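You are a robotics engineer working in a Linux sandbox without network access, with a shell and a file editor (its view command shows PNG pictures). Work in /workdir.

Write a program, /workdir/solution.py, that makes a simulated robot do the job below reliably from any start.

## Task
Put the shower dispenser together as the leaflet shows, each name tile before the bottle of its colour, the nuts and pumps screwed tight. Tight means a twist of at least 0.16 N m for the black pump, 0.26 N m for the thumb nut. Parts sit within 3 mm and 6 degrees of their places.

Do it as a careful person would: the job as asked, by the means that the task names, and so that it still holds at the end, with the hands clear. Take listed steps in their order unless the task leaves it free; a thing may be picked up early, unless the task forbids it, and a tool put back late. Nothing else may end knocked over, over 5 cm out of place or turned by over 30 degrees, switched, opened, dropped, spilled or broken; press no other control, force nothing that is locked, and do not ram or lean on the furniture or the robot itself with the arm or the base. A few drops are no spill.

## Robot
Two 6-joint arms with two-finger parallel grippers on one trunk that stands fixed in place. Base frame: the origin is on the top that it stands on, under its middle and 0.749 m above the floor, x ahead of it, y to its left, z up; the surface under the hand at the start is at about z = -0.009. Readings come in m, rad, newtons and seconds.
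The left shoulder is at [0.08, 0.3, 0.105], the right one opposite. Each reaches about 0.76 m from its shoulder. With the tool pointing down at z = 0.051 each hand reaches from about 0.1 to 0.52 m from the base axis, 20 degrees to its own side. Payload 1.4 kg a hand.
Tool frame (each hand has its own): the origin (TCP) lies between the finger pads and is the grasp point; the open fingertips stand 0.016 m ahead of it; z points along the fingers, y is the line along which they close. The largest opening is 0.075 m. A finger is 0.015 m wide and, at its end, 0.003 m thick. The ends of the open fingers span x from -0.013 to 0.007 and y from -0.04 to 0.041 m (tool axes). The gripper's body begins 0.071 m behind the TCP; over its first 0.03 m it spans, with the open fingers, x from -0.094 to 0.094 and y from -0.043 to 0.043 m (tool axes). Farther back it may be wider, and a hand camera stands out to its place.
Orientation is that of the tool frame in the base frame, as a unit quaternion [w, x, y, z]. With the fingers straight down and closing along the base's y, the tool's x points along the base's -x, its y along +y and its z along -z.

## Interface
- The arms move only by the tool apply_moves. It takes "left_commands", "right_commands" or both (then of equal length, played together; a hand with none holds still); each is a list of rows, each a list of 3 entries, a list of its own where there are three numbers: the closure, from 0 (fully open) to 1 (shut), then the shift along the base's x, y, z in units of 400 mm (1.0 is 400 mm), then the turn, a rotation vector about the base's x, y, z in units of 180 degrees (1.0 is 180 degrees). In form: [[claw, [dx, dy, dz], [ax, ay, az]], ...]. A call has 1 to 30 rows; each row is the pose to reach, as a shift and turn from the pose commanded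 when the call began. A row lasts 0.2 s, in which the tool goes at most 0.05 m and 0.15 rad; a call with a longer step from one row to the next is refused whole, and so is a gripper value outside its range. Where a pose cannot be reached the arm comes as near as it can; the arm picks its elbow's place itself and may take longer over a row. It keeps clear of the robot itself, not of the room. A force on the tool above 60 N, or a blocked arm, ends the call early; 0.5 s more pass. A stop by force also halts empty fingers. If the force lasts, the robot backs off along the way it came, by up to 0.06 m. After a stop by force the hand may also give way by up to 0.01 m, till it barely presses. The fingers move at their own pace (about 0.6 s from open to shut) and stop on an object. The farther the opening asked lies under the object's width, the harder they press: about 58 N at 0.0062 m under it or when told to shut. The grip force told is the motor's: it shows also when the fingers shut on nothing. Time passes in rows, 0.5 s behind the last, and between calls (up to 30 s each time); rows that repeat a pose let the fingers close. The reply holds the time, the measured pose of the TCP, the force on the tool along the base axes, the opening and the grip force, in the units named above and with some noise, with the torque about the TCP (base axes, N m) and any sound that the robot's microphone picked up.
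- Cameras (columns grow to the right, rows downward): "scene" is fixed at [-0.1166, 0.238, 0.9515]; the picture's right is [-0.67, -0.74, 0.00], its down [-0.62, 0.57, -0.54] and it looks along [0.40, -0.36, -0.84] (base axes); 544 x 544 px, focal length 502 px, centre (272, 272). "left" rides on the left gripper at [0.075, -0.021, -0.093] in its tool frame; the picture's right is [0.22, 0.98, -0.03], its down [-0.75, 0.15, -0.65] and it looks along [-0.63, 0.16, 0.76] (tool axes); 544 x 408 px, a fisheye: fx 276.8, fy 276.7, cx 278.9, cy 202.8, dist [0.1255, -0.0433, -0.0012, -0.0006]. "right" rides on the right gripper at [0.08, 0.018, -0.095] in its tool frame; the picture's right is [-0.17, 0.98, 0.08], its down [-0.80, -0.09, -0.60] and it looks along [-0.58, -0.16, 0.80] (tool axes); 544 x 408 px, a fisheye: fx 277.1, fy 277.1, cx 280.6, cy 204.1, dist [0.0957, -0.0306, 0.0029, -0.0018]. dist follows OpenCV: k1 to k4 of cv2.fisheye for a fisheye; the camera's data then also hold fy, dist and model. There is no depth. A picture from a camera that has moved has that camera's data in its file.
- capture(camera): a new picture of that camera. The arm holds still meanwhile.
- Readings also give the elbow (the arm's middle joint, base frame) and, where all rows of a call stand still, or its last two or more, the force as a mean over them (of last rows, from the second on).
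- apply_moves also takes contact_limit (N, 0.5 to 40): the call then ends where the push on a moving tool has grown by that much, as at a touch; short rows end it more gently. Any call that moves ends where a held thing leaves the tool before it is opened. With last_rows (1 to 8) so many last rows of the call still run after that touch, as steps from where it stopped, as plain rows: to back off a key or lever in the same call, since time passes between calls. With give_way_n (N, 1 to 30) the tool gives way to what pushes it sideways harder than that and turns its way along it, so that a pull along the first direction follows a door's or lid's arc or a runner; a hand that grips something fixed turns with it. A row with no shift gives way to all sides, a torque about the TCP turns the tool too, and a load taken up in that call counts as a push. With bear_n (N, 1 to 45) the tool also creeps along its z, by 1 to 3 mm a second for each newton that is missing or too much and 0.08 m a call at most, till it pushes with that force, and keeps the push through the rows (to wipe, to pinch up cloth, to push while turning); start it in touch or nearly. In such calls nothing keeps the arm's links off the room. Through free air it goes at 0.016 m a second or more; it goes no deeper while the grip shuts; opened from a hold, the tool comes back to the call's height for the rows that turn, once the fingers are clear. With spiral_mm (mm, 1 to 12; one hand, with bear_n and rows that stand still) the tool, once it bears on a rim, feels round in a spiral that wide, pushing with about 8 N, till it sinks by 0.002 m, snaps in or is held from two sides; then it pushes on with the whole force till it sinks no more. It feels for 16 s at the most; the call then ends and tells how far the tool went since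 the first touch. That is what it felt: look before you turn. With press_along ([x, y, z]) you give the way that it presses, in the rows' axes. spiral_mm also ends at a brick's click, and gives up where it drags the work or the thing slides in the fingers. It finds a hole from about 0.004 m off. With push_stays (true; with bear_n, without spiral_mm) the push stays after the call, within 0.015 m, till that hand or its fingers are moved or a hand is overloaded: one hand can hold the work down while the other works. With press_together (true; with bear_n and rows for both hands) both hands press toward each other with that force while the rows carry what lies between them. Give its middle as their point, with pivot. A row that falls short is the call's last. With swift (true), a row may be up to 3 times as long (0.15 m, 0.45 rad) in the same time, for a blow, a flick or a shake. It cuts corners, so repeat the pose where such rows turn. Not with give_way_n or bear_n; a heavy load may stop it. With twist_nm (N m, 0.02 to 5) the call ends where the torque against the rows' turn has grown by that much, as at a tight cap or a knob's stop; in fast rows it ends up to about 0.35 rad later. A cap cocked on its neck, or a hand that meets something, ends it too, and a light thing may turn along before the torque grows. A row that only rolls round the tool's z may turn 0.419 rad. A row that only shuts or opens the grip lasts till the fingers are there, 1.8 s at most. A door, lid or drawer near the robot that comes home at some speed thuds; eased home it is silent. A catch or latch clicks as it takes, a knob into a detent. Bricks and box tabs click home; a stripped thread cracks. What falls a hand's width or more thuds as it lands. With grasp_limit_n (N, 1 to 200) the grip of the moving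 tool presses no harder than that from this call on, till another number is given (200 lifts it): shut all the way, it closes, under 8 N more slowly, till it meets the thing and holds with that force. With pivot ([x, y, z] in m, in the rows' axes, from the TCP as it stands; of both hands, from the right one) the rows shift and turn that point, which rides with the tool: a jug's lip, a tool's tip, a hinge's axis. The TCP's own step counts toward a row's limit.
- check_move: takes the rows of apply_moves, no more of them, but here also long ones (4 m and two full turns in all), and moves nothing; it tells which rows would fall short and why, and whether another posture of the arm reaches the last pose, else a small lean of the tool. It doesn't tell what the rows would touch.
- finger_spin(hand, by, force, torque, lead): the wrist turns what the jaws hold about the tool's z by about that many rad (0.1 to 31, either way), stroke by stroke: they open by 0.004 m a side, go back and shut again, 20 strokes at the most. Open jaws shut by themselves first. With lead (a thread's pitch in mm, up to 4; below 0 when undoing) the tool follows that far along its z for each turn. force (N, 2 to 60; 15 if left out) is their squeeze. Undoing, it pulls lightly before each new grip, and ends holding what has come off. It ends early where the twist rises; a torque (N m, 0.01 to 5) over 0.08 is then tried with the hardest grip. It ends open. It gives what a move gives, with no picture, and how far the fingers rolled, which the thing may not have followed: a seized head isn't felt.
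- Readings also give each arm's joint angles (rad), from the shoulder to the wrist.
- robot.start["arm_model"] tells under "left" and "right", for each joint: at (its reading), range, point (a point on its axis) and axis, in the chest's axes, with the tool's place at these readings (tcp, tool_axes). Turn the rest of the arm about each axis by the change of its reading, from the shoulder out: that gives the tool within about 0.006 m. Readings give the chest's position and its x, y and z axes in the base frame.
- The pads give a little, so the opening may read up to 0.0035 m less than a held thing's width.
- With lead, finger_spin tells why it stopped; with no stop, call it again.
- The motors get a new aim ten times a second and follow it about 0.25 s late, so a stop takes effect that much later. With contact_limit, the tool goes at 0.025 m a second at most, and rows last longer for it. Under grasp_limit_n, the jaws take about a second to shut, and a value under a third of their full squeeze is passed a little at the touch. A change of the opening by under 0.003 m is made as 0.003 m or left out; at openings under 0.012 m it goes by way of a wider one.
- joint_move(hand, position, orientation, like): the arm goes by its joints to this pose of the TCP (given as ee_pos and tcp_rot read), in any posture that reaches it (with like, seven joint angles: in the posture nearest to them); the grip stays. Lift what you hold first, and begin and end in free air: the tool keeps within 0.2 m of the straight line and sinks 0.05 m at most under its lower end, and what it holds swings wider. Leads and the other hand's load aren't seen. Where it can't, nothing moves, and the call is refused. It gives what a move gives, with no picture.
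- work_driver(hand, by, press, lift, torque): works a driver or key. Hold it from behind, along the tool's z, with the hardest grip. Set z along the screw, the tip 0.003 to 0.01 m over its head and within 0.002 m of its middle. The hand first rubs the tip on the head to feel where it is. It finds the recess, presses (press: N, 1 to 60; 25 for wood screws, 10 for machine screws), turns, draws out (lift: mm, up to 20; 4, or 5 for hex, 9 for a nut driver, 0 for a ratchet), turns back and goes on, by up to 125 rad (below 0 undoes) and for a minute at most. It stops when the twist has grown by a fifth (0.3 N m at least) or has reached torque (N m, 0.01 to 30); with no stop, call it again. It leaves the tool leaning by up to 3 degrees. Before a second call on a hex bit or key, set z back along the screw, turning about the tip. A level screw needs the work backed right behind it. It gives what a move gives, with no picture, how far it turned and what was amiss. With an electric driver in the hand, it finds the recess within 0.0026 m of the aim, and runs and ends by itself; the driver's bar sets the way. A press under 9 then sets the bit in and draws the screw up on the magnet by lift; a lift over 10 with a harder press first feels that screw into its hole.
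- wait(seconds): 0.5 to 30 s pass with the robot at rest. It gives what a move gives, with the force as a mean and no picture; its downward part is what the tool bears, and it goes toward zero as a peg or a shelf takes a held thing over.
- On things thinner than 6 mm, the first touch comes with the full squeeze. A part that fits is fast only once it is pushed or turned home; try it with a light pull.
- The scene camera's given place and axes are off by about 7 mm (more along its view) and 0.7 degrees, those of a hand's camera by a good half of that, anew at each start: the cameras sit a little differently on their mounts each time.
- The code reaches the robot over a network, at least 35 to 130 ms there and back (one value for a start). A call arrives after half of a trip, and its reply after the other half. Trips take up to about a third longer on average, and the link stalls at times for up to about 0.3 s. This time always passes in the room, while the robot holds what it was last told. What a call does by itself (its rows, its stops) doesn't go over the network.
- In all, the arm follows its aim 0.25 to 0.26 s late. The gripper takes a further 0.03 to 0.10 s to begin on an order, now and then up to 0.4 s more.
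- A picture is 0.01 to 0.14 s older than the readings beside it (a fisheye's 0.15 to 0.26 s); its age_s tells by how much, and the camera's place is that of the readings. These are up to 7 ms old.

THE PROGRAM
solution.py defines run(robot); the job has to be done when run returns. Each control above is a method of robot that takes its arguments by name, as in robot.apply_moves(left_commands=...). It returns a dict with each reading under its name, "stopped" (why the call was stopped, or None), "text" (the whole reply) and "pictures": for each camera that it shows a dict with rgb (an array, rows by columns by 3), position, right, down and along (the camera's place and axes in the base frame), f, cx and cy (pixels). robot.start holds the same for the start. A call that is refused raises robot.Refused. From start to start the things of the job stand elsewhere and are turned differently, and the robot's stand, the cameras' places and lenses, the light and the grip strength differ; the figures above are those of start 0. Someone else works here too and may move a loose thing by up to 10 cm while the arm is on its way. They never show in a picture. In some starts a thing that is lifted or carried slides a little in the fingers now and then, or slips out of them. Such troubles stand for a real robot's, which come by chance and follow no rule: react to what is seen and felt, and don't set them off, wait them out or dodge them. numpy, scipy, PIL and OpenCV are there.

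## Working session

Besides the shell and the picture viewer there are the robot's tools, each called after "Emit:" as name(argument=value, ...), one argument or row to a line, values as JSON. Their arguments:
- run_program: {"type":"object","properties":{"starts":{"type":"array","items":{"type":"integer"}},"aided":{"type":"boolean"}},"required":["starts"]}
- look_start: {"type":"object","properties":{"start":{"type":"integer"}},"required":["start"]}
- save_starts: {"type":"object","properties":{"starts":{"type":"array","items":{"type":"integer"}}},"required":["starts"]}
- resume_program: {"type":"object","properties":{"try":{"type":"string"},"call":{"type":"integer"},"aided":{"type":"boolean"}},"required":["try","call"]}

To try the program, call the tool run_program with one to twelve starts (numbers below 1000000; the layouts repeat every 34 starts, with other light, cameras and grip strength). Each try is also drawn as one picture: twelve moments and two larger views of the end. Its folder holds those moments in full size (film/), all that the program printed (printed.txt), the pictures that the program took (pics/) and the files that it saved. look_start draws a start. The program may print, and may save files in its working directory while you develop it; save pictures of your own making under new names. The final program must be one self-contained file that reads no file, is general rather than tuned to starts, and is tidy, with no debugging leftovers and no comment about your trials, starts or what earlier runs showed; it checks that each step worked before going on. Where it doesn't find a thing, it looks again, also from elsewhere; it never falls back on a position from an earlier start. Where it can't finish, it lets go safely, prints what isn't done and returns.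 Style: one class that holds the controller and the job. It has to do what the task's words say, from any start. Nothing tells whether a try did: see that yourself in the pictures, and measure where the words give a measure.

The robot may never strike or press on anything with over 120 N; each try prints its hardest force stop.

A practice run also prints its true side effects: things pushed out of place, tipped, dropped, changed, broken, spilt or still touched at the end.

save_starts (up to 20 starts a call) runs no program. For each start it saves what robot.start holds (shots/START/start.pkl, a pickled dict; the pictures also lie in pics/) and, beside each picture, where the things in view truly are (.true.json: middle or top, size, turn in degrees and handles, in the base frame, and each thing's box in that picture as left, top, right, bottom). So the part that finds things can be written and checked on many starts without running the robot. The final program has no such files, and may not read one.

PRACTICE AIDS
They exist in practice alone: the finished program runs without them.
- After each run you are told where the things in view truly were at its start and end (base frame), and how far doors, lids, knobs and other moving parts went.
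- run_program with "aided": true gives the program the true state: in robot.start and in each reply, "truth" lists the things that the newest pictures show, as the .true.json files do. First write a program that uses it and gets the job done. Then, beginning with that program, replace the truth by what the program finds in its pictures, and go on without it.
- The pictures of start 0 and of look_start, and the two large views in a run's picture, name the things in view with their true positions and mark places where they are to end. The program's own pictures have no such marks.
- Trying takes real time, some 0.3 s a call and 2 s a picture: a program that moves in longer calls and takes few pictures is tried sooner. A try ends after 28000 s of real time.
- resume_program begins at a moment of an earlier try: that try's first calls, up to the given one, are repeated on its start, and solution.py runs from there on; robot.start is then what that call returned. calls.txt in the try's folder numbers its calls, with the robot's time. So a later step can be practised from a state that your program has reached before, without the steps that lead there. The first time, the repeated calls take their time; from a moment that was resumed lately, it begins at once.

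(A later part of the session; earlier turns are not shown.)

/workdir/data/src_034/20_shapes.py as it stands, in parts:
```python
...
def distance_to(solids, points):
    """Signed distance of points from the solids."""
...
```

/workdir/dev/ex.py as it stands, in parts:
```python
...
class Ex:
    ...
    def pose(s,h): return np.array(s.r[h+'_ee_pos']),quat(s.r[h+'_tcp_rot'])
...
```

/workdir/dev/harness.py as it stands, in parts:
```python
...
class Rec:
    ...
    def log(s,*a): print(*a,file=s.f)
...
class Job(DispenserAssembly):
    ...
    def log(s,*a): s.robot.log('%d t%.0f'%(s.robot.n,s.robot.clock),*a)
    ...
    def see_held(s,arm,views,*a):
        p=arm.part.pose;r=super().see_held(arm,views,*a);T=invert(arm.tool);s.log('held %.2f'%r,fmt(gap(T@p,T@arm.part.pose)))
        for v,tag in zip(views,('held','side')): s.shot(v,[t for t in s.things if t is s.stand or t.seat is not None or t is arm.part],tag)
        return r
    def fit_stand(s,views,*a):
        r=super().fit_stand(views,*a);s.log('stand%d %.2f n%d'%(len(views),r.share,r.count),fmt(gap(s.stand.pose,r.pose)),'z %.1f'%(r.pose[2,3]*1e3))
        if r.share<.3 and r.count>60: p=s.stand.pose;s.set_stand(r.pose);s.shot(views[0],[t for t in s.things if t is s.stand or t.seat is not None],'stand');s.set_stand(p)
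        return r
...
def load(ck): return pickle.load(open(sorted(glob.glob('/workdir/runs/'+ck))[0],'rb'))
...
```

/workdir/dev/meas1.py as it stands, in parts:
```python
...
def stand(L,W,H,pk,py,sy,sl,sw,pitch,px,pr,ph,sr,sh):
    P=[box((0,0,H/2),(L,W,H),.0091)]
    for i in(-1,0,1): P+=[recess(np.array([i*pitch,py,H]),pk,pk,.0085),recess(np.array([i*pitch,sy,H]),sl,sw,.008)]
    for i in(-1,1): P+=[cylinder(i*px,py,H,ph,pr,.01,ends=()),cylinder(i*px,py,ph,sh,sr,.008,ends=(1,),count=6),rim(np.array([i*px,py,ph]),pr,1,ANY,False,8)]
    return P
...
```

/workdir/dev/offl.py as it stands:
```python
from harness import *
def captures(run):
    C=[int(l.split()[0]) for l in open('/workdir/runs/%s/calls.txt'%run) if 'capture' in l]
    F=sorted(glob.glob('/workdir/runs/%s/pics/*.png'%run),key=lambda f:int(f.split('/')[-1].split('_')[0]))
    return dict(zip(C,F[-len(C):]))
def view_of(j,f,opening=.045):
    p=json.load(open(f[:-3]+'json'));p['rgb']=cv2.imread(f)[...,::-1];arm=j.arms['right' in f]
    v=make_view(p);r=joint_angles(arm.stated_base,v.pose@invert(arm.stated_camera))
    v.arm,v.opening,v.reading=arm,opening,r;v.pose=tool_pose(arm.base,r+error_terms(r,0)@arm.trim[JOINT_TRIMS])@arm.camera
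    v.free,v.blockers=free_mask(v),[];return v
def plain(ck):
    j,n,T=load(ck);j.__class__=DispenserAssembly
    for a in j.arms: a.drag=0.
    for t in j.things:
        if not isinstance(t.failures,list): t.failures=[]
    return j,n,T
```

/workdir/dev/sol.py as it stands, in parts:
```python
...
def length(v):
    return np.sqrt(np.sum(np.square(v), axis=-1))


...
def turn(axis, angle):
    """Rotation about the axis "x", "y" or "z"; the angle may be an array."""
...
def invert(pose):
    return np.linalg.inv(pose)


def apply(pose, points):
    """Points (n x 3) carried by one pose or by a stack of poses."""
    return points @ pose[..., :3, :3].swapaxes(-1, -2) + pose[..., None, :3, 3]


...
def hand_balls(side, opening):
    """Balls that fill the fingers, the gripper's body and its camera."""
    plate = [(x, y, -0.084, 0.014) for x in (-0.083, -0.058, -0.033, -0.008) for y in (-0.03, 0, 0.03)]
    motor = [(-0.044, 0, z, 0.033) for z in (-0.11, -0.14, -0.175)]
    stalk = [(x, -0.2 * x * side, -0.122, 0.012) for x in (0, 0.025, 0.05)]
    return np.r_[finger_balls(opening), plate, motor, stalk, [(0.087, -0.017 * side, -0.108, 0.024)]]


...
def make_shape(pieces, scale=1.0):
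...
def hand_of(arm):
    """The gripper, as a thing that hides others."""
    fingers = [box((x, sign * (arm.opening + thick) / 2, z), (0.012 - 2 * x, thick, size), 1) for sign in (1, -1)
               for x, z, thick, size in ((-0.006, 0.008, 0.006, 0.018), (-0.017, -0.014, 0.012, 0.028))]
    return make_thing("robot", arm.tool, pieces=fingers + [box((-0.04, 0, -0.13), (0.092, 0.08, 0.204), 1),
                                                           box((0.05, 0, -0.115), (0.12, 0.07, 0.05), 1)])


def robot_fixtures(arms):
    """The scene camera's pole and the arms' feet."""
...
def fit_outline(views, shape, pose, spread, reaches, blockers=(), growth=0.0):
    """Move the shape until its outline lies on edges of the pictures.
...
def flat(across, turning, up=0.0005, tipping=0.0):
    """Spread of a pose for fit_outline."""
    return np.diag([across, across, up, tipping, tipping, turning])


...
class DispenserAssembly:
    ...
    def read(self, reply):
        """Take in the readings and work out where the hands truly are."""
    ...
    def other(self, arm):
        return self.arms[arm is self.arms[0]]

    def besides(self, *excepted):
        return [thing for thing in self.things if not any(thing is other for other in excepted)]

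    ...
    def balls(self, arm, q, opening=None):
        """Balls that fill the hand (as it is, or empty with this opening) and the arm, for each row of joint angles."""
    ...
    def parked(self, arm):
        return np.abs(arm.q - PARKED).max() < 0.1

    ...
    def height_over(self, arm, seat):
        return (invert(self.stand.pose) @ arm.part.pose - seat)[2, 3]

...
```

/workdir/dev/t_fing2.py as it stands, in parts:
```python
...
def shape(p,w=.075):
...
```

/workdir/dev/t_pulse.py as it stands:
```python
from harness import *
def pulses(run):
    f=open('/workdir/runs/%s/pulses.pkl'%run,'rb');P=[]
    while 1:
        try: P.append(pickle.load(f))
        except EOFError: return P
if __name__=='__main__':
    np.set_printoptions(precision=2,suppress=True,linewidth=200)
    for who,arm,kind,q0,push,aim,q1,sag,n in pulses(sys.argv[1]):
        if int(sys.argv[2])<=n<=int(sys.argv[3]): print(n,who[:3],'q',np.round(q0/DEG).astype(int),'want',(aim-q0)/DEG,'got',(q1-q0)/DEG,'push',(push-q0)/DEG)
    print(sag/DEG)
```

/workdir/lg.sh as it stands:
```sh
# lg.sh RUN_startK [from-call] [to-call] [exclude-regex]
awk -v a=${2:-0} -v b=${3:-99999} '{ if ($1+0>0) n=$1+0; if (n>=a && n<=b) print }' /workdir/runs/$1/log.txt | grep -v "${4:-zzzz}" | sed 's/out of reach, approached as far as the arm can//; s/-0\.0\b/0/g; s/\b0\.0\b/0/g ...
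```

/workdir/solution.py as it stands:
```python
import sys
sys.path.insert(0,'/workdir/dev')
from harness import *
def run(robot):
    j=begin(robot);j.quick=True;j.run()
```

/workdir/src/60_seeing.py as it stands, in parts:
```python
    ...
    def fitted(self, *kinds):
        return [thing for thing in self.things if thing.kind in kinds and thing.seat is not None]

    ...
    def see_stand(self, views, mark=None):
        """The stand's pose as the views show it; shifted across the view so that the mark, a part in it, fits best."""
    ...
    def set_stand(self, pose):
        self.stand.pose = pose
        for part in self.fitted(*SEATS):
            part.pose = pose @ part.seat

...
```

View /workdir/v/a.jpg

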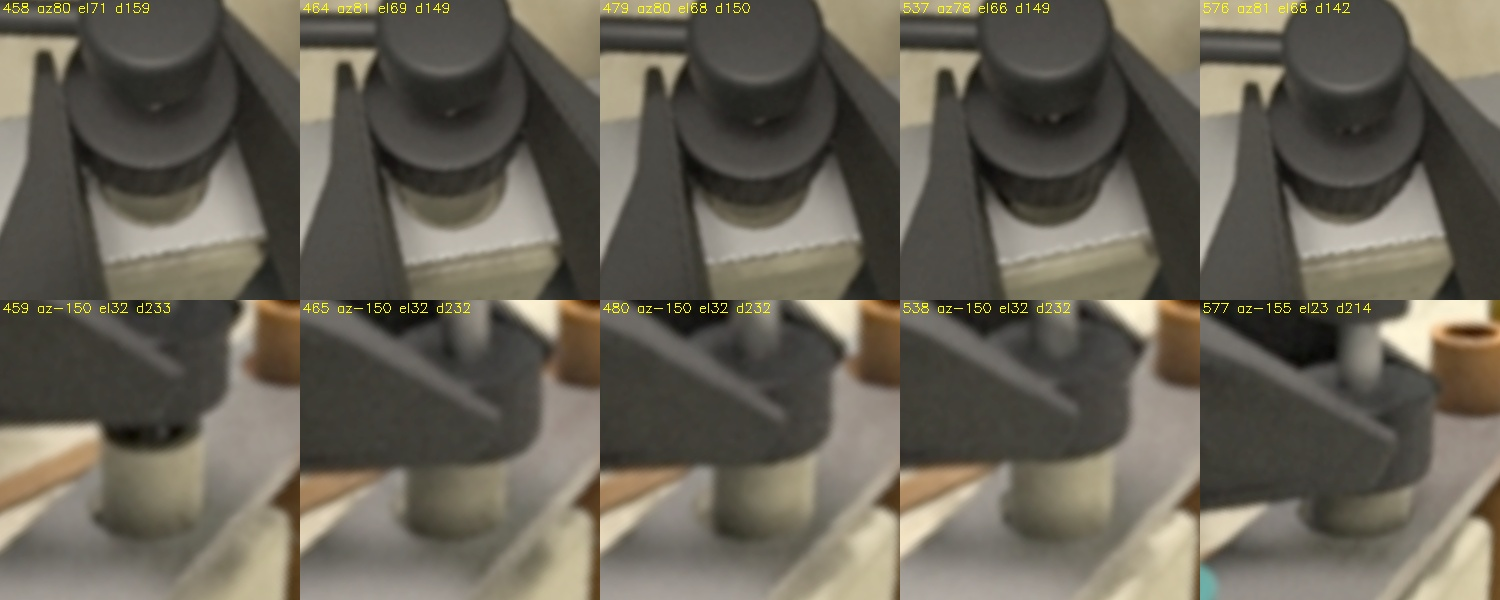

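```bash
cd /workdir/dev && cat > t_neck.py <<'E'
from offl import *
import copy
def sights(run,kind='pump',hmax=.03):
    C=captures(run)
    for ck in sorted(glob.glob('/workdir/runs/%s/ck_*sight*'%run)):
        j,n0,T=plain(ck[len('/workdir/runs/'):]);seat=j.extra;arm=[a for a in j.arms if a.part][0]
        if arm.part.kind!=kind or j.height_over(arm,seat)>hmax: continue
        views=[]
        for c,a in zip((n0+1,n0+2),[e for e in(arm,j.other(arm)) if not j.parked(e)]):
            v=view_of(j,C[c],a.opening);v.pose=a.tool@a.camera;v.blockers=[hand_of(j.other(a))];views.append(v)
        yield j,n0,arm,seat,views
def old(j,arm,seat,views,mark):
    j.set_stand(j.see_stand(views[:1],mark))
    for v in views[1:]: v.pose=j.stand.pose@invert(j.see_stand([v],mark))@v.pose
    j.see_held(arm,views,1)
def base(j,arm,views):
    f=lambda v:j.fit_stand([v],j.stand.pose,(.006,.003,.002,.001)).pose
    j.set_stand(f(views[0]))
    for v in views[1:]: v.pose=j.stand.pose@invert(f(v))@v.pose
    j.see_held(arm,views,1)
def neck(j,views,mark,only):
    sh=mark.shape
    if only: sh=make_shape([(sh.solids,sh.edges[sh.edges[:,2]>BODY_Z*j.scale+.001])])
    j.set_stand(fit_outline(views,sh,mark.pose,flat(.001,0,.0003),(.002,.001),j.besides(mark)).pose@invert(mark.seat))
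def joint(j,arm,seat,views,mark): base(j,arm,views);neck(j,views,mark,0)
def joint_n(j,arm,seat,views,mark): base(j,arm,views);neck(j,views,mark,1)
def rel(j,arm,seat,views,mark,only=0):
    base(j,arm,views);p=arm.part
    for v in views[1:]: v.pose=p.pose@invert(fit_outline([v],p.shape,p.pose,flat(.0005,0,.0005),(.002,.001),j.besides(p)).pose)@v.pose
    neck(j,views,mark,only)
def rel_n(*a): rel(*a,1)
def none(j,arm,seat,views,mark): base(j,arm,views)
if __name__=='__main__':
  R=[];M=(none,old,joint,joint_n,rel,rel_n)
  for run in sys.argv[1:]:
    for j,n,arm,seat,views in sights(run):
        h=j.height_over(arm,seat)/j.scale
        if h>.0135: continue
        mark=min(j.fitted('bottle'),key=lambda b:abs(b.seat[0,3]-seat[0,3]));st=(j.stand.pose,arm.grasp,arm.part.pose,[v.pose for v in views]);row=[]
        for f in M:
            j.set_stand(st[0]);arm.grasp,arm.part.pose=st[1:3]
            for v,p in zip(views,st[3]): v.pose=p
            f(j,arm,seat,views,mark);g=gap(seat,invert(j.stand.pose)@arm.part.pose);row.append(g[:2]*1e3)
        R.append((h<.006,row));print(run[4:],n,len(views),'IN ' if h<.006 else 'out',' '.join('(%4.1f %4.1f)'%tuple(r) for r in row),'tilt %.1f'%(length(g[3:5])/DEG))
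  I=np.array([r[0] for r in R]);D=length(np.array([r[1] for r in R]))
  for k,f in enumerate(M): print(f.__name__,'in rms %.2f'%np.sqrt((D[I,k]**2).mean()),'out<1.2: %d/%d'%((D[~I,k]<1.2).sum(),(~I).sum()),'AUC %.2f'%(D[I,k][:,None]<D[~I,k]).mean())
E
python t_neck.py 035_start3 035_start16 035_start1
```

```text
start3 473 2 IN  (-0.7  1.5) (-0.8  1.0) (-0.9  0.9) (-0.7  1.5) (-0.9  1.0) (-0.7  1.5) tilt 0.3
start3 633 2 IN  (-0.0  1.5) (-0.0  1.6) ( 0.0  1.5) ( 0.1  0.9) ( 0.0  1.6) ( 0.1  0.9) tilt 1.0
start3 840 2 out ( 2.7 -0.5) ( 2.9 -0.3) ( 3.1  0.1) ( 2.5 -1.2) ( 3.1  0.1) ( 2.5 -1.0) tilt 2.4
start3 855 2 IN  (-0.4 -0.7) ( 0.0 -0.3) ( 0.2  0.1) (-0.2 -0.9) ( 0.2  0.1) (-0.2 -0.9) tilt 1.9
start16 463 2 out (-0.2  3.1) (-0.1  2.9) ( 0.1  2.6) ( 0.1  2.6) ( 0.0  2.7) ( 0.0  2.7) tilt 2.2
start16 470 2 out (-1.1  2.6) (-0.9  2.2) (-0.4  1.7) (-0.4  1.4) (-0.4  1.7) (-0.5  1.5) tilt 2.2
start16 478 2 out ( 0.2  1.0) ( 0.7  0.2) ( 1.1 -0.2) ( 1.0 -0.6) ( 1.0 -0.1) ( 0.9 -0.5) tilt 2.3
start16 486 2 out ( 1.6  2.9) ( 2.1  2.0) ( 2.2  1.6) ( 1.6  2.9) ( 2.2  1.7) ( 1.6  2.9) tilt 3.4
start16 494 2 out (-1.1  2.7) (-1.0  2.2) (-0.5  1.5) (-0.5  1.5) (-0.6  1.6) (-0.6  1.7) tilt 3.4
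start16 508 2 out ( 1.6  1.3) ( 1.8  0.8) ( 2.4 -0.0) ( 2.3 -0.2) ( 2.3  0.1) ( 2.3 -0.0) tilt 2.8
start16 522 2 out ( 0.9  3.8) ( 1.1  3.1) ( 1.8  2.1) ( 0.9  3.8) ( 1.8  2.2) ( 0.9  3.8) tilt 2.9
start16 536 2 out ( 0.4  0.4) ( 0.5 -0.1) ( 1.0 -0.7) ( 1.0 -0.8) ( 0.9 -0.6) ( 0.9 -0.7) tilt 3.4
start16 568 2 out ( 0.0  2.4) (-0.1  2.7) ( 1.0  1.3) (-0.0  2.5) ( 1.2  1.2) ( 0.0  2.4) tilt 1.6
start16 575 2 IN  ( 0.7  1.0) ( 0.8  0.4) ( 1.0  0.4) ( 0.7  1.0) ( 0.9  0.4) ( 0.7  1.0) tilt 0.2
start16 741 2 IN  (-0.5  0.2) (-0.5 -0.6) (-0.4 -0.3) (-0.5  0.2) (-0.4 -0.4) (-0.5  0.2) tilt 0.6
start16 916 2 out (-1.7 -1.2) (-1.6 -1.0) (-1.6 -1.2) (-1.2 -1.6) (-1.6 -1.3) (-1.2 -1.6) tilt 3.2
start16 930 2 out (-1.6  1.3) (-1.6  1.3) (-1.5  1.2) (-0.8  1.0) (-1.5  1.2) (-0.8  1.0) tilt 4.6
start16 944 2 out ( 1.6 -0.6) ( 1.7 -0.5) ( 1.7 -0.8) ( 2.0 -1.1) ( 1.7 -0.9) ( 2.0 -1.1) tilt 4.4
start16 958 2 out ( 1.5  0.7) ( 1.6  0.7) ( 1.9  0.1) ( 1.9  0.3) ( 1.9 -0.0) ( 1.9  0.3) tilt 5.4
start16 972 2 out (-1.3 -0.2) (-1.0  0.2) (-0.9 -0.2) (-0.1 -0.5) (-0.9 -0.3) (-0.1 -0.5) tilt 5.9
start16 986 2 out (-0.1 -0.4) (-0.2 -0.1) (-0.4  0.2) ( 0.9 -0.8) (-0.4 -0.0) ( 0.9 -0.8) tilt 6.7
start16 1000 2 out (-0.9  0.3) (-0.6  0.2) (-0.1 -0.8) (-0.3 -0.3) (-0.1 -1.0) (-0.3 -0.3) tilt 5.7
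start16 1014 2 out (-1.9 -3.0) (-1.7 -3.0) (-1.2 -3.8) (-1.2 -3.3) (-1.1 -4.0) (-1.2 -3.5) tilt 5.5
start16 1054 2 out (-1.3 -0.8) (-1.1 -1.9) (-1.2 -1.8) (-0.9 -1.5) (-1.2 -1.9) (-0.9 -1.5) tilt 1.4
start16 1068 2 out (-1.6  0.3) (-1.6 -0.5) (-1.5 -0.6) (-1.2 -0.3) (-1.5 -0.7) (-1.2 -0.3) tilt 1.8
start16 1081 2 out ( 1.0 -1.4) ( 1.0 -1.9) ( 1.2 -2.3) ( 1.4 -1.9) ( 1.2 -2.3) ( 1.4 -1.9) tilt 1.0
start16 1095 2 out ( 1.8  3.3) ( 2.1  3.2) ( 2.2  2.9) ( 2.1  3.0) ( 2.2  2.9) ( 2.1  3.0) tilt 3.6
start16 1109 2 out (-2.4 -0.3) (-2.4 -0.2) (-2.3 -0.5) (-2.1 -0.9) (-2.3 -0.5) (-2.1 -0.9) tilt 4.1
start16 1123 2 out ( 1.9  0.3) ( 1.9  0.4) ( 1.9  0.3) ( 2.1  0.0) ( 1.9  0.2) ( 2.1  0.0) tilt 4.8
start16 1137 2 out (-1.6  0.9) (-1.6  0.7) (-1.5  0.6) (-1.1  0.4) (-1.5  0.5) (-1.1  0.4) tilt 4.7
start16 1152 2 out (-2.1 -1.2) (-2.0 -1.3) (-2.0 -1.4) (-1.7 -1.6) (-2.0 -1.5) (-1.7 -1.6) tilt 4.6
start16 1189 2 out (-3.2 -0.7) (-3.3 -0.5) (-3.2 -0.7) (-2.8 -1.2) (-3.2 -0.8) (-2.8 -1.3) tilt 0.7
start16 1201 2 IN  (-0.7  1.4) (-0.7  1.4) (-0.6  0.6) (-0.7  1.4) (-0.6  0.9) (-0.7  1.4) tilt 0.8
start1 677 2 IN  ( 0.3  0.8) ( 0.3  0.3) ( 0.3  0.2) ( 0.3  0.8) ( 0.3  0.4) ( 0.3  0.8) tilt 1.1
start1 826 2 IN  (-0.9 -0.6) (-0.9 -0.7) (-0.9 -0.5) (-0.9 -0.6) (-0.9 -0.6) (-0.9 -0.6) tilt 1.2
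start1 992 2 out (-0.8  1.2) (-0.9  1.1) (-0.8  1.0) (-0.8  1.2) (-0.7  1.2) (-0.8  1.2) tilt 0.4
start1 998 2 out (-1.7  2.8) (-1.8  2.7) (-1.8  2.6) (-1.7  2.8) (-1.8  2.5) (-1.7  2.8) tilt 1.7
start1 1006 2 out (-0.1  0.6) (-0.3  0.1) (-0.5 -0.0) (-0.1  0.6) (-0.5 -0.0) (-0.1  0.6) tilt 1.9
start1 1012 2 out ( 1.7  2.9) ( 1.7  2.8) ( 1.7  2.7) ( 1.7  2.9) ( 1.6  2.5) ( 1.7  2.9) tilt 2.4
start1 1019 2 out (-3.1  1.5) (-3.3  1.4) (-3.3  1.2) (-3.1  1.5) (-3.4  1.0) (-3.1  1.5) tilt 1.6
start1 1027 2 out ( 1.4  1.2) ( 1.4  0.8) ( 1.3  0.8) ( 1.4  1.2) ( 1.2  0.6) ( 1.4  1.2) tilt 1.6
start1 1034 2 out ( 0.5  4.2) ( 0.5  4.2) ( 0.4  4.0) ( 0.5  4.2) ( 0.4  3.9) ( 0.5  4.2) tilt 1.8
start1 1048 2 out (-2.3 -1.1) (-2.5 -1.3) (-2.5 -1.4) (-2.3 -1.1) (-2.5 -1.5) (-2.3 -1.1) tilt 2.5
start1 1081 2 out (-1.5  0.4) (-1.7  0.2) (-1.6  0.2) (-1.5  0.4) (-1.7 -0.0) (-1.5  0.4) tilt 0.3
start1 1090 2 out (-2.2  2.8) (-2.3  2.6) (-2.3  2.5) (-2.2  2.8) (-2.4  2.4) (-2.2  2.8) tilt 3.2
start1 1097 2 IN  (-2.1 -0.5) (-2.1 -0.5) (-2.1 -0.5) (-2.1 -0.5) (-2.1 -0.3) (-2.1 -0.5) tilt 1.8
none in rms 1.37 out<1.2: 5/37 AUC 0.81
old in rms 1.28 out<1.2: 6/37 AUC 0.83
joint in rms 1.15 out<1.2: 5/37 AUC 0.86
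joint_n in rms 1.32 out<1.2: 6/37 AUC 0.81
rel in rms 1.18 out<1.2: 6/37 AUC 0.84
rel_n in rms 1.32 out<1.2: 7/37 AUC 0.81
```

```bash
cd /workdir && ./lg.sh 035_start3 1041 1052 | cut -c1-330; grep -m3 -A1 "#10[45]" runs/035_start3/log.txt | cut -c1-420;  ./lg.sh 035_start3 275 312; ./lg.sh 035_start1 370 405; ./lg.sh 035_start1 562 620; ./lg.sh 035_start4 190 216
```

```text
1041 t2223 stand2 0.60 n400 [0.6 0.4 -1.2 | -0.1 0.3 0.2] z -0.6
1041 t2223 SEATED cream tile (-0 1) foot 17 yaw 181 tilt 0 want foot 17
1041 t2223 TAKE tile left cost 3.9 lean -35 w48 [0.211 0.196 0.009] 
1045 t2236 refit1 tile 0.49 [-2.0 0.4 -0.6 | 0 0 -9.5] true off 4 tilt 0/0
1047 t2239 settle 2 [-0.5 -4.6 3.7 | -0.1 -0.5 9.1] -> [-0.9 -1.9 2.9 | 3.3 -1.8 2.2]
   #1048 apply_moves left hand : row 4 (row 4: the arm would meet the robot's body; short by 0.01 m and 0.017 rad)
1049 t2241 MISHAP tile the left arm falls short @ advance take glide follow send
   #1048 apply_moves left hand out of reach, approached as far as the arm can: row 4 (row 4: the arm would meet the robot's body; short by 0.01 m and 0.017 rad)
1049 t2241 MISHAP tile the left arm falls short @ advance take glide follow send
278 t618 refit3 nut 0.62 [0.6 -0.1 -0.1 | 0 0 4.9] true off 4 tilt 0/0
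278 t618 refit3 nut 0.62 [0 0 -0.2 | 0 0 7.3] true off 4 tilt 0/0
284 t633 refit3 nut 0.63 [0 0.6 0.9 | 0 0 7.5] true off 5 tilt 0/0
284 t633 refit3 nut 0.65 [0.1 0 0.2 | 0.1 -0.1 15.3] true off 5 tilt 0/0
284 t633 TAKE nut left cost 1.6 lean -20 w27 [ 0.139 -0.113 -0.001] 
288 t645 refit1 nut 0.76 [-0.7 -1.2 0.3 | 0 0 -1.2] true off 5 tilt 0/0
288 t645 settle 0 [1.9 0.6 1.8 | -0.7 -0.1 1.2] -> [1.9 0.6 1.8 | -0.7 -0.1 1.2]
298 t661 settle 9 [-0.1 3.2 0.1 | 0.5 0 0.1] -> [1.7 -5.6 1.6 | -1.6 -0.4 0.5]
299 t663 MISHAP nut something keeps the fingers from the nut @ advance take
307 t678 stand4 0.67 n1870 [-0.5 -0.9 1.3 | -0.3 -0.3 0] z 1.0
373 t807 refit3 pump 0.53 [0.8 0.7 -1.7 | -0.1 -0.5 0.5] true off 7 tilt 92/91
373 t807 refit3 pump 0.54 [0.1 0.1 0.4 | 0.9 -0.6 0.6] true off 7 tilt 92/91
379 t822 refit3 pump 0.61 [-0.3 1.0 -0.4 | -1.8 0.9 -0.7] true off 8 tilt 101/100
379 t822 refit3 pump 0.64 [0.1 0 0 | 0.5 0.1 0.3] true off 7 tilt 101/100
385 t834 refit3 pump 0.10 [-0.6 -1.7 -2.6 | -4.2 1.0 1.0] true off 99 tilt 92/112
385 t834 refit3 pump 0.19 [-2.1 2.3 -3.8 | -46.7 120.5 -52.3] true off 102 tilt 92/113
385 t834 refit3 pump 0.40 [-0.4 2.0 -0.1 | -7.8 18.2 -5.3] true off 5 tilt 92/104
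385 t834 refit3 pump 0.26 [-2.7 -3.2 3.6 | -100.0 103.9 9.9] true off 82 tilt 92/89
385 t834 refit3 pump 0.26 [0.8 -3.2 -3.6 | 92.7 -139.7 -30.0] true off 15 tilt 92/103
385 t834 refit3 pump 0.24 [-2.1 2.1 -7.8 | -1.6 9.7 1.3] true off 85 tilt 92/94
385 t834 refit3 pump 0.06 [0.4 -0.4 1.0 | -9.3 1.9 -4.1] true off 28 tilt 101/103
385 t834 refit3 pump 0.14 [1.6 2.1 -2.8 | -2.9 -9.8 3.1] true off 62 tilt 101/105
385 t834 refit3 pump 0.23 [-1.9 -0.5 1.3 | 3.8 8.5 6.4] true off 87 tilt 92/90
385 t834 refit3 pump 0.18 [0.4 1.1 -3.7 | -2.6 -10.3 1.0] true off 41 tilt 92/91
385 t834 refit3 pump 0.27 [-2.3 4.7 -3.5 | 3.7 3.8 1.1] true off 242 tilt 101/99
385 t834 refit3 pump 0.10 [-7.1 2.0 -7.3 | -0.1 4.5 -1.3] true off 159 tilt 101/97
385 t834 refit3 pump 0.35 [-1.5 4.1 -3.5 | -102.6 54.4 -16.9] true off 238 tilt 101/98
385 t834 refit3 pump 0.25 [0 -0.5 0 | 0 0 -0.7] true off 255 tilt 101/99
385 t834 refit3 pump 0.23 [-0.4 0 0.1 | 0 0 1.0] true off 250 tilt 101/95
385 t834 refit3 pump 0.25 [-1.7 10.4 -3.7 | 3.8 6.1 17.0] true off 347 tilt 101/95
385 t834 refit3 pump 0.27 [-1.2 -0.4 0.1 | 0 0 0.5] true off 253 tilt 101/101
385 t834 refit3 pump 0.08 [-0.5 0 -5.1 | -27.8 53.0 -2.6] true off 118 tilt 92/95
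385 t834 refit3 pump 0.54 [-1.2 1.3 0.4 | 14.1 -116.8 4.5] true off 7 tilt 92/93
385 t834 refit3 pump 0.31 [4.0 -0.6 -4.8 | 26.9 -42.6 2.1] true off 80 tilt 92/84
385 t834 refit3 pump 0.10 [0 -0.2 -0.5 | -12.3 8.4 -4.2] true off 27 tilt 101/104
385 t834 refit3 pump 0.18 [-1.8 3.1 -9.2 | -4.0 6.9 1.8] true off 24 tilt 101/98
385 t834 refit3 pump 0.18 [-3.5 -1.8 -1.5 | -0.2 -0.5 1.6] true off 41 tilt 92/92
385 t834 refit3 pump 0.17 [2.5 0.3 -1.6 | 7.9 -1.7 -2.9] true off 39 tilt 92/86
385 t834 refit3 pump 0.23 [-2.5 -2.2 1.9 | -33.2 60.2 -4.8] true off 89 tilt 92/96
385 t834 refit3 pump 0.15 [-2.2 1.4 -0.2 | 3.9 3.2 4.3] true off 57 tilt 101/87
385 t834 refit3 pump 0.23 [-3.4 6.4 -5.0 | 6.9 3.4 0.9] true off 251 tilt 101/97
385 t834 refit3 pump 0.13 [-2.0 0.9 -1.9 | 0.6 4.7 -2.4] true off 148 tilt 101/90
385 t834 refit3 pump 0.20 [-5.6 5.2 -3.9 | 4.2 1.1 -1.7] true off 340 tilt 101/93
385 t834 refit3 pump 0.24 [-2.4 3.0 -2.4 | 0.8 -1.2 -0.1] true off 219 tilt 101/101
385 t834 refit3 pump 0.27 [0.1 5.3 -0.1 | 0 0 5.5] true off 254 tilt 101/89
385 t834 refit3 pump 0.25 [-0.9 0.3 -0.1 | 0 0 0.6] true off 244 tilt 101/92
385 t834 refit3 pump 0.25 [-7.4 10.7 -5.4 | 0 2.2 -1.1] true off 328 tilt 101/91
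385 t834 refit3 pump 0.29 [-0.6 -0.7 0 | 0 0 1.9] true off 243 tilt 92/90
385 t834 SEARCH pump 3 missing 1 -> 0
391 t852 refit3 pump 0.53 [0.3 -0.2 -0.4 | 0.8 -1.0 0.3] true off 6 tilt 92/92
391 t852 refit3 pump 0.55 [0.1 0.3 -0.4 | -0.1 0.6 0.1] true off 6 tilt 92/92
391 t852 TAKE nut right cost 50.9 lean 20 w26 [ 0.146 -0.324 -0.001] spot [ 0.435 -0.003]
394 t859 refit1 nut 0.69 [-0.5 -1.4 -0.3 | 0 0 0] true off 7 tilt 0/0
395 t861 settle 1 [1.3 3.0 1.2 | 0 -0.2 -0.3] -> [1.3 0.4 -0.3 | -0.2 -0.5 0]
397 t865 settle 1 [0.1 -1.1 1.3 | -0.3 -0.1 0] -> [0.4 -0.3 1.2 | -0.3 0.1 0]
398 t866 width 25.8 of 26.3
   #399 apply_moves stopped in row 6 (right hand): the held thing left the tool; the commanded pose is now the measured one
400 t868 MISHAP nut stopped in row 6 (right hand): the held thing left the tool; the commanded pose is now the measured one @ advance glide follow sen
562 t1242 SEARCH nut 69 missing 1 -> 0
569 t1268 refit3 nut 0.59 [-0.2 -1.0 -0.7 | 0 0 7.8] true off 7 tilt 0/0
569 t1268 refit3 nut 0.58 [0 0 0.2 | 0 0 16.7] true off 7 tilt 0/0
569 t1268 TAKE nut left cost 59.9 lean -40 w26 [ 0.125 -0.238 -0.   ] 
574 t1288 refit1 nut 0.59 [-2.2 -3.4 -0.1 | 0 0 1.9] true off 9 tilt 0/0
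   #575 apply_moves left hand : row 4 (row 4: the arm would meet the robot's body; short by 0.011 m and 0.017 rad)
   #577 apply_moves left hand : row 1 (row 1: the arm would meet the robot's body; short by 0.011 m and 0.035 rad)
   #579 apply_moves left hand : row 1 (row 1: the arm would meet the robot's body; short by 0.021 m and 0.07 rad)
   #581 apply_moves left hand : row 1 (row 1: the arm would meet the robot's body; short by 0.014 m and 0.052 rad)
   #583 apply_moves left hand : row 1 (row 1: the arm would meet the robot's body; short by 0.026 m and 0.087 rad)
   #585 apply_moves left hand : row 1 (row 1: the arm would meet the robot's body; short by 0.021 m and 0.07 rad)
   #587 apply_moves left hand : row 1 (row 1: the arm would meet the robot's body; short by 0.015 m and 0.052 rad)
   #589 apply_moves left hand : row 1 (row 1: the arm would meet the robot's body; short by 0.031 m and 0.105 rad)
   #591 apply_moves left hand : row 1 (row 1: the arm would meet the robot's body; short by 0.018 m and 0.07 rad)
592 t1304 settle 18 [-0.3 0.8 6.3 | -1.0 -0.2 -2.3] -> [2.3 -3.9 4.9 | -1.2 0.1 0.3]
   #593 apply_moves left hand : row 1 (row 1: the arm would meet the robot's body; short by 0.015 m and 0 rad)
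594 t1306 MISHAP nut the left arm falls short @ advance take glide follow send
602 t1324 stand4 0.64 n1947 [0.2 -0.2 1.3 | -0.2 -0.3 0] z 0.5
609 t1344 refit3 nut 0.65 [2.7 4.5 0.8 | 0 0 4.3] true off 6 tilt 0/0
609 t1344 refit3 nut 0.65 [0 0.1 0.1 | 0.1 0.1 12.9] true off 7 tilt 0/0
609 t1344 TAKE nut left cost 44.5 lean -40 w26 [ 0.125 -0.237  0.001] 
614 t1361 refit1 nut 0.46 [-0.8 -1.8 -0.5 | 0 0 0.6] true off 7 tilt 0/0
616 t1364 settle 2 [1.2 0.8 6.0 | -0.7 -0.3 -0.6] -> [0.4 -0.5 2.5 | -1.0 0 -0.7]
   #617 apply_moves left hand : row 2 (row 2: the arm would meet the robot's body; short by 0.004 m and 0 rad)
618 t1366 MISHAP nut the left arm falls short @ advance take glide follow send
618 t1366 GIVEUP nut
618 t1366 TAKE pump right cost 7.5 lean -115 w31 [ 0.354 -0.467  0.015] spot [ 0.392 -0.128]
194 t434 refit1 bottle 0.74 [-0.5 1.3 0.3 | 0 0 1.2] true off 8 tilt 0/0
194 t434 settle 0 [0.6 -1.9 0.4 | 0.1 0.2 -1.3] -> [0.6 -1.9 0.4 | 0.1 0.2 -1.3]
   #195 apply_moves left hand : row 6 (row 6: the arm would meet the robot's body; short by 0.006 m and 0.017 rad)
   #197 apply_moves left hand : row 1 (row 1: the arm would meet the robot's body; short by 0.016 m and 0.017 rad)
   #199 apply_moves left hand : row 1 (row 1: the arm would meet the robot's body; short by 0.019 m and 0.017 rad)
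   #201 apply_moves left hand : row 1 (row 1: the arm would meet the robot's body; short by 0.022 m and 0.017 rad)
   #203 apply_moves left hand : row 1 (row 1: the arm would meet the robot's body; short by 0.024 m and 0.035 rad)
   #205 apply_moves left hand : row 1 (row 1: the arm would meet the robot's body; short by 0.023 m and 0.035 rad)
   #207 apply_moves left hand : row 1 (row 1: the arm would meet the robot's body; short by 0.023 m and 0.035 rad)
   #209 apply_moves left hand : row 1 (row 1: the arm would meet the robot's body; short by 0.024 m and 0.035 rad)
   #211 apply_moves left hand : row 1 (row 1: the arm would meet the robot's body; short by 0.024 m and 0.035 rad)
   #213 apply_moves left hand : row 1 (row 1: the arm would meet the robot's body; short by 0.025 m and 0.052 rad)
214 t451 settle 18 [2.1 5.1 12.7 | 0.7 -0.2 -0.3] -> [2.0 5.2 12.7 | 0.7 -0.2 -0.3]
215 t453 MISHAP bottle something keeps the fingers from the bottle @ advance take
```

```bash
cd /workdir && ls runs/030_start*/ | head -20; ls runs | grep 030; cat runs/030_start*/solution.py 2>/dev/null | head -50; python - <<'E'
import pickle,glob
for f in glob.glob('runs/030*/d.pkl'):
    d=pickle.load(open(f,'rb'));print(f,type(d),len(d))
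    import collections,re
    c=collections.Counter()
    ex={}
    for x in d:
        t=[y for y in x if isinstance(y,str)] if isinstance(x,(tuple,list)) else []
        if t:
            k=re.sub(r'[-\d.]+','#',t[-1])[:200];c[k]+=1;ex[k]=t[-1]
    for k,n in c.most_common(4): print(n,ex[k][:400].replace('\n','|'))
E
cd dev; python t_pulse.py 035_start3 289 299
```

```text
runs/030_start1/:
calls.txt
d.pkl
film
film.png
pics
printed.txt
solution.py

runs/030_start11/:
calls.txt
d.pkl
film
film.png
pics
printed.txt
solution.py

runs/030_start9/:
calls.txt
030_start1
030_start11
030_start9
import sys
sys.path.insert(0,'/workdir/dev')
from harness import *
def run(robot):
    j=DispenserAssembly(robot);rng=np.random.default_rng(int(abs(robot.start['left_ee_pos'][0])*1e4));D=[]
    j.things=robot_fixtures(j.arms)
    def rows(arm,qs):
        o=tool_pose(arm.stated_base,arm.command)
        return [[arm.closure,(s[:3]/.4).tolist(),(s[3:]/np.pi).tolist()] for s in (gap(o,p) for p in tool_pose(arm.stated_base,np.array(qs)))]
    def both(f,**kw):
        Q=[f(a) for a in j.arms];j.read(robot.apply_moves(**{a.name+'_commands':rows(a,q) for a,q in zip(j.arms,Q) if q is not None},**kw))
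        for a,q in zip(j.arms,Q):
            if q is not None: a.command=a.reading if j.reply['stopped'] else q[-1]
    def goto(qs):
        P=[np.linspace(a.command,q,max(len(subdivide([b.command,r],.04)) for b,r in zip(j.arms,qs))+1)[1:] for a,q in zip(j.arms,qs)]
        for i in range(0,len(P[0]),30): both(lambda a:P[a is j.arms[1]][i:i+30])
    sg=np.array([1,1,-1,1,1,1])
    def dither(amps=np.linspace(1.6,.7,8),rep=2):
        both(lambda a:[a.command+sg*DEAD_BAND*x*(-1)**i for i,x in enumerate(amps) for _ in range(rep)]+[a.command]);return [(a.reading-a.command)/DEG for a in j.arms]
    for a in j.arms:
        set_trim(a,0*TRIM_MEAN+np.r_[np.zeros(10),1e-9,np.zeros(14)]);a.closure=.5
    j.things=robot_fixtures(j.arms)
    goto([np.r_[a.command[0],0,1.3,1.45,a.command[4:]] for a in j.arms]);goto([PARKED]*2)
    # self collision map
    for rep in range(12):
        arm=j.arms[rep%2];oth=j.other(arm)
        qo=PARKED if rep<6 else np.array([-oth.side*rng.uniform(.3,.9),rng.uniform(-.3,.3),rng.uniform(1.1,1.4),rng.uniform(.3,1),rng.uniform(-.8,.8),rng.uniform(-1.5,1.5)])
        goto([PARKED if a is arm else qo for a in j.arms]);n=0
        while n<28:
            q=rng.uniform(JOINT_LOW+.1,JOINT_HIGH-.1,(300,6));T=tool_pose(arm.base,q)
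            q=q[(T[:,2,2]<.1)&(T[:,2,3]>0)&(T[:,2,3]<.35)&(T[:,0,3]>-.1)&(j.room(arm,q)>0)]
            if not len(q): continue
            c=j.clearances(arm,q,j.things);cc=c[:,:-1].min(1) if rep<6 else c[:,-2]
            for g in q[(cc<0)&(cc>-.02)&(c[:,-1]>-.01)][:3]:
                path=subdivide([PARKED,np.r_[g[0]*.5,0,1.3,1,g[4:]*.5],g,g+.1*(g-np.r_[g[0]*.5,0,1.3,1,g[4:]*.5])],.004)
                path=path[np.logical_and.accumulate(j.room(arm,path)>0)]
                k=np.flatnonzero(j.clearances(arm,path,j.things)[:,:-1].min(1)<0)
                if not len(k) or k[0]<60: continue
                k=k[0];idx=np.r_[np.linspace(0,k-36,10)[1:].astype(int),np.arange(k-32,k+9,2)];idx=idx[idx<len(path)]
                try: r=robot.check_move(**{arm.name+'_commands':rows(arm,path[idx])});D.append(('map',arm.name,path[idx],oth.reading,r['text']))
                except robot.Refused as e: print(e)
                n+=1
    print(D[0][-1]);print(D[1][-1])
    goto([PARKED]*2)
    A=np.array([-.2,.1,1.25,1.3,0,0]);B=np.array([0,-.5,2.3,0.1,.2,.1]);C=np.array([0,.3,1.2,.6,-.3,.4]);mir=np.array([-1,1,1,1,-1,-1])
    L=j.arms[0];only=lambda qs:(lambda a:qs if a is L else None)
    goto([A,A*mir]);print('base',dither()[0]);print('base',dither()[0])
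    for k in range(2):
        both(only([A+[0,0,0,x,0,0] for x in(.1,.2,.3,.35)]));print(j.reply['text'].split('\n')[0][:200]);goto([A,A*mir]);print('desync',dither()[0])
        t=j.reply['clock'];want=L.reading
runs/030_start11/d.pkl <class 'list'> 905
270 left
270 right
78 every row is in reach
14 right hand would fall short: row 28, 29 (row 28: the arm would meet the robot's body; short by 0.004 m and 0.017 rad; no clear posture reaches the last pose from here; it does with the tool turned by [-0.227, 0.14, 0.0] rad about the base axes)
runs/030_start9/d.pkl <class 'list'> 907
270 left
270 right
94 every row is in reach
13 left hand would fall short: row 28, 29, 30 (row 28: the arm would meet the other arm; short by 0.007 m and 0.017 rad; no clear posture reaches the last pose from here; it does with the tool turned by [-0.209, -0.122, -0.122] rad about the base axes)
runs/030_start1/d.pkl <class 'list'> 903
270 left
270 right
63 every row is in reach
14 left hand would fall short: row 22, 23, 24, 25, 26, 27, 28, 29, 30 (row 22: the arm would meet the other arm; short by 0.004 m and 0.0 rad; no clear posture reaches the last pose from here; it does with the tool turned by [-0.157, 0.035, -0.209] rad about the base axes)
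289 gli q [-78  22  96  42   6  14] want [-0.82  5.24  0.49 -5.03  0.15  0.41] got [-0.8   5.    0.74 -4.53 -0.    0.4 ] push [-1.52  6.32  0.5  -6.34  0.66  1.21]
290 set q [-78  27  97  38   6  15] want [ 0.    0.    0.   -0.73  0.18  0.  ] got [ 0.   -0.   -0.   -0.   -0.   -0.06] push [ 0.    0.    0.   -2.33  1.21  0.  ]
291 set q [-78  27  97  38   6  15] want [ 0.    0.    0.   -0.73  0.17  0.  ] got [0. 0. 0. 0. 0. 0.] push [ 0.    0.    0.   -2.86  1.39  0.  ]
292 set q [-78  27  97  38   6  15] want [ 0.    0.    0.   -0.73  0.17  0.  ] got [0. 0. 0. 0. 0. 0.] push [ 0.    0.    0.   -3.38  1.58  0.  ]
293 set q [-78  27  97  38   6  15] want [ 0.    0.    0.   -0.73  0.17  0.  ] got [0. 0. 0. 0. 0. 0.] push [ 0.    0.    0.   -3.76  1.77  0.  ]
294 set q [-78  27  97  38   6  15] want [ 0.    0.    0.   -0.73  0.17  0.  ] got [0.13 0.   0.   0.   0.   0.  ] push [ 0.    0.    0.   -3.76  1.95  0.  ]
295 set q [-78  27  97  38   6  15] want [ 0.    0.    0.   -0.73  0.48  0.  ] got [-0.13  0.    0.    0.    0.    0.  ] push [ 0.    0.    0.   -3.76  2.51  0.  ]
296 set q [-78  27  97  38   6  15] want [ 0.    0.    0.   -0.75  0.   -0.43] got [ 0.    0.    0.   -0.11 -0.11 -0.34] push [ 0.    0.    0.   -3.78  0.   -1.47]
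297 set q [-78  27  97  37   6  14] want [ 0.    0.    0.   -0.62  0.29  0.41] got [ 0.   -0.   -0.   -0.    0.11  0.11] push [ 0.    0.    0.   -3.65  2.66  1.45]
298 set q [-78  27  97  37   6  15] want [ 0.    0.    0.   -0.64  0.   -0.19] got [ 0.    0.    0.   -2.05 -0.11 -0.17] push [ 0.    0.    0.   -3.67  0.   -1.24]
299 gli q [-78  27  97  35   6  14] want [ 0.55 -4.26 -1.49  7.46  0.45  1.01] got [ 0.42 -4.6  -1.09  7.15  0.79  0.97] push [ 1.12 -5.98 -2.85  8.69  1.88  1.92]
[-0.    0.02  0.02  0.01  0.04 -0.  ]
```

```bash
cd /workdir/dev && cat src 2>/dev/null; cat ../src/20_shapes.py | sed -n 1,120p | grep -n "def \|\"\"\"" ; cat > t_guard.py <<'E'
from offl import *
from t_pulse import pulses
import re
np.set_printoptions(precision=3,suppress=True,linewidth=200)
def show(j,arm,q,tag):
    hand,links=j.balls(arm,q[None]);balls=np.concatenate([hand,links[:,2:]],1)[0];fx=robot_fixtures(j.arms);out=[]
    for k,t in enumerate(fx):
        P=apply(invert(t.pose),balls[:,:3])
        for s,sol in enumerate(t.shape.solids):
            d=distance_to(sol[None],P)-balls[:,3];out.append((d.min(),'fx%d.%d b%d'%(k,s,d.argmin()),P[d.argmin()]))
    sp=length(hand[0,:,None,:3]-links[0,None,:6,:3])-hand[0,:,3:]-links[0,None,:6,3];a,b=np.unravel_index(sp.argmin(),sp.shape);out.append((sp.min(),'link%d b%d'%(b,a),apply(invert(arm.base@turn('z',q[0])),hand[0,a:a+1,:3])[0]))
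    out.sort(key=lambda o:o[0]);print(tag,np.round(q/DEG).astype(int),' ; '.join('%.0f %s %s'%(d*1e3,n,np.round(p*1e3).astype(int)) for d,n,p in out[:2]))
for run in ('035_start3','035_start1','035_start4','034_start4'):
    j,_,T=plain(run+'/ck_*stock*');txt=open('/workdir/runs/%s/log.txt'%run).read()
    N={int(m[0]):m[1] for m in re.findall(r"#(\d+) apply_moves.*robot's body; short by ([\d.]+)",txt)};last=0
    for who,a,kind,q0,push,aim,q1,sag,n in pulses(run):
        if n-1 in N and n>last+6:
            arm=j.arms[a=='right'];arm.opening=.06 if '4' in run[-1] else .04;show(j,arm,q1,'%s %d %s short %s'%(run,n,who,N[n-1]));last=n
print(len(hand_balls(1,.05)))
E
python t_guard.py
```

```text
11:def edge_rows(points, tangent, face, beyond, rounding, contrast):
16:def line(start, end, face, beyond, step, rounding=0.0, contrast=ANY):
23:def rim(centre, radius, facing=1, contrast=DARK, flat=True, count=16):
24:    """A circle that faces up or down: a hole in a face (flat) or a cylinder's end."""
33:def recess(centre, size_x, size_y, step, contrast=DARK):
34:    """The rim of a rectangular recess in a face that looks up."""
39:def box(centre, size, step, rounding=0.0, contrast=ANY):
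50:def cylinder(x, y, bottom, top, radius, step, contrast=ANY, ends=(1, -1), count=16):
57:def cluster(balls):
61:def make_shape(pieces, scale=1.0):
70:def moved(shape, offset):
71:    """The shape as a piece of a larger one."""
75:def centre_of(thing):
79:def corners_of(thing):
80:    """The eight corners of each of the thing's solids."""
85:def distance_to(solids, points):
86:    """Signed distance of points from the solids."""
96:def clearance(balls, thing):
97:    """For each row of balls (x, y, z, radius), its distance from the thing, if that is under 0.04."""
107:def hidden_by(shape, pose, eye, points, margin):
108:    """Which points the shape, grown by the margin, hides from the eye."""
035_start1 576 settle short 0.011 [-76  37  81  29  26  34] 14 fx3.1 b29 [ 52  78 -50] ; 17 fx3.0 b25 [ 57  84 -78]
035_start1 584 settle short 0.026 [-76  37  81  29  26  34] 14 fx3.1 b29 [ 52  78 -50] ; 17 fx3.0 b25 [ 57  84 -78]
035_start1 592 settle short 0.018 [-76  37  81  29  26  34] 14 fx3.1 b29 [ 52  78 -50] ; 17 fx3.0 b25 [ 57  84 -78]
035_start4 196 glide short 0.006 [ 69 -15 133  76   5 -25] 3 fx2.1 b0 [ 34  85 -43] ; 19 fx2.2 b2 [ 34  74 -40]
035_start4 204 settle short 0.024 [ 69 -15 133  76   5 -25] 3 fx2.1 b0 [ 34  85 -43] ; 19 fx2.2 b2 [ 34  74 -40]
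035_start4 212 settle short 0.024 [ 69 -15 133  76   5 -25] 3 fx2.1 b0 [ 34  85 -43] ; 19 fx2.2 b2 [ 34  74 -40]
035_start4 234 glide short 0.005 [ 68 -15 133  76   5 -23] 4 fx2.1 b0 [ 33  86 -42] ; 19 fx2.2 b2 [ 33  74 -39]
035_start4 242 settle short 0.024 [ 68 -15 133  76   5 -23] 4 fx2.1 b0 [ 33  86 -42] ; 20 fx2.2 b2 [ 33  75 -39]
035_start4 250 settle short 0.025 [ 68 -15 133  76   5 -23] 4 fx2.1 b0 [ 33  86 -42] ; 19 fx2.2 b2 [ 33  74 -39]
035_start4 273 glide short 0.003 [ 68 -15 133  76   5 -23] 2 fx2.1 b0 [ 33  85 -44] ; 18 fx2.2 b2 [ 33  73 -41]
035_start4 281 settle short 0.008 [ 68 -14 133  76   5 -23] 1 fx2.1 b0 [ 32  84 -45] ; 18 fx2.2 b2 [ 33  73 -42]
035_start4 289 settle short 0.023 [ 68 -14 133  76   5 -23] 1 fx2.1 b0 [ 32  84 -45] ; 18 fx2.2 b2 [ 33  73 -42]
65
```

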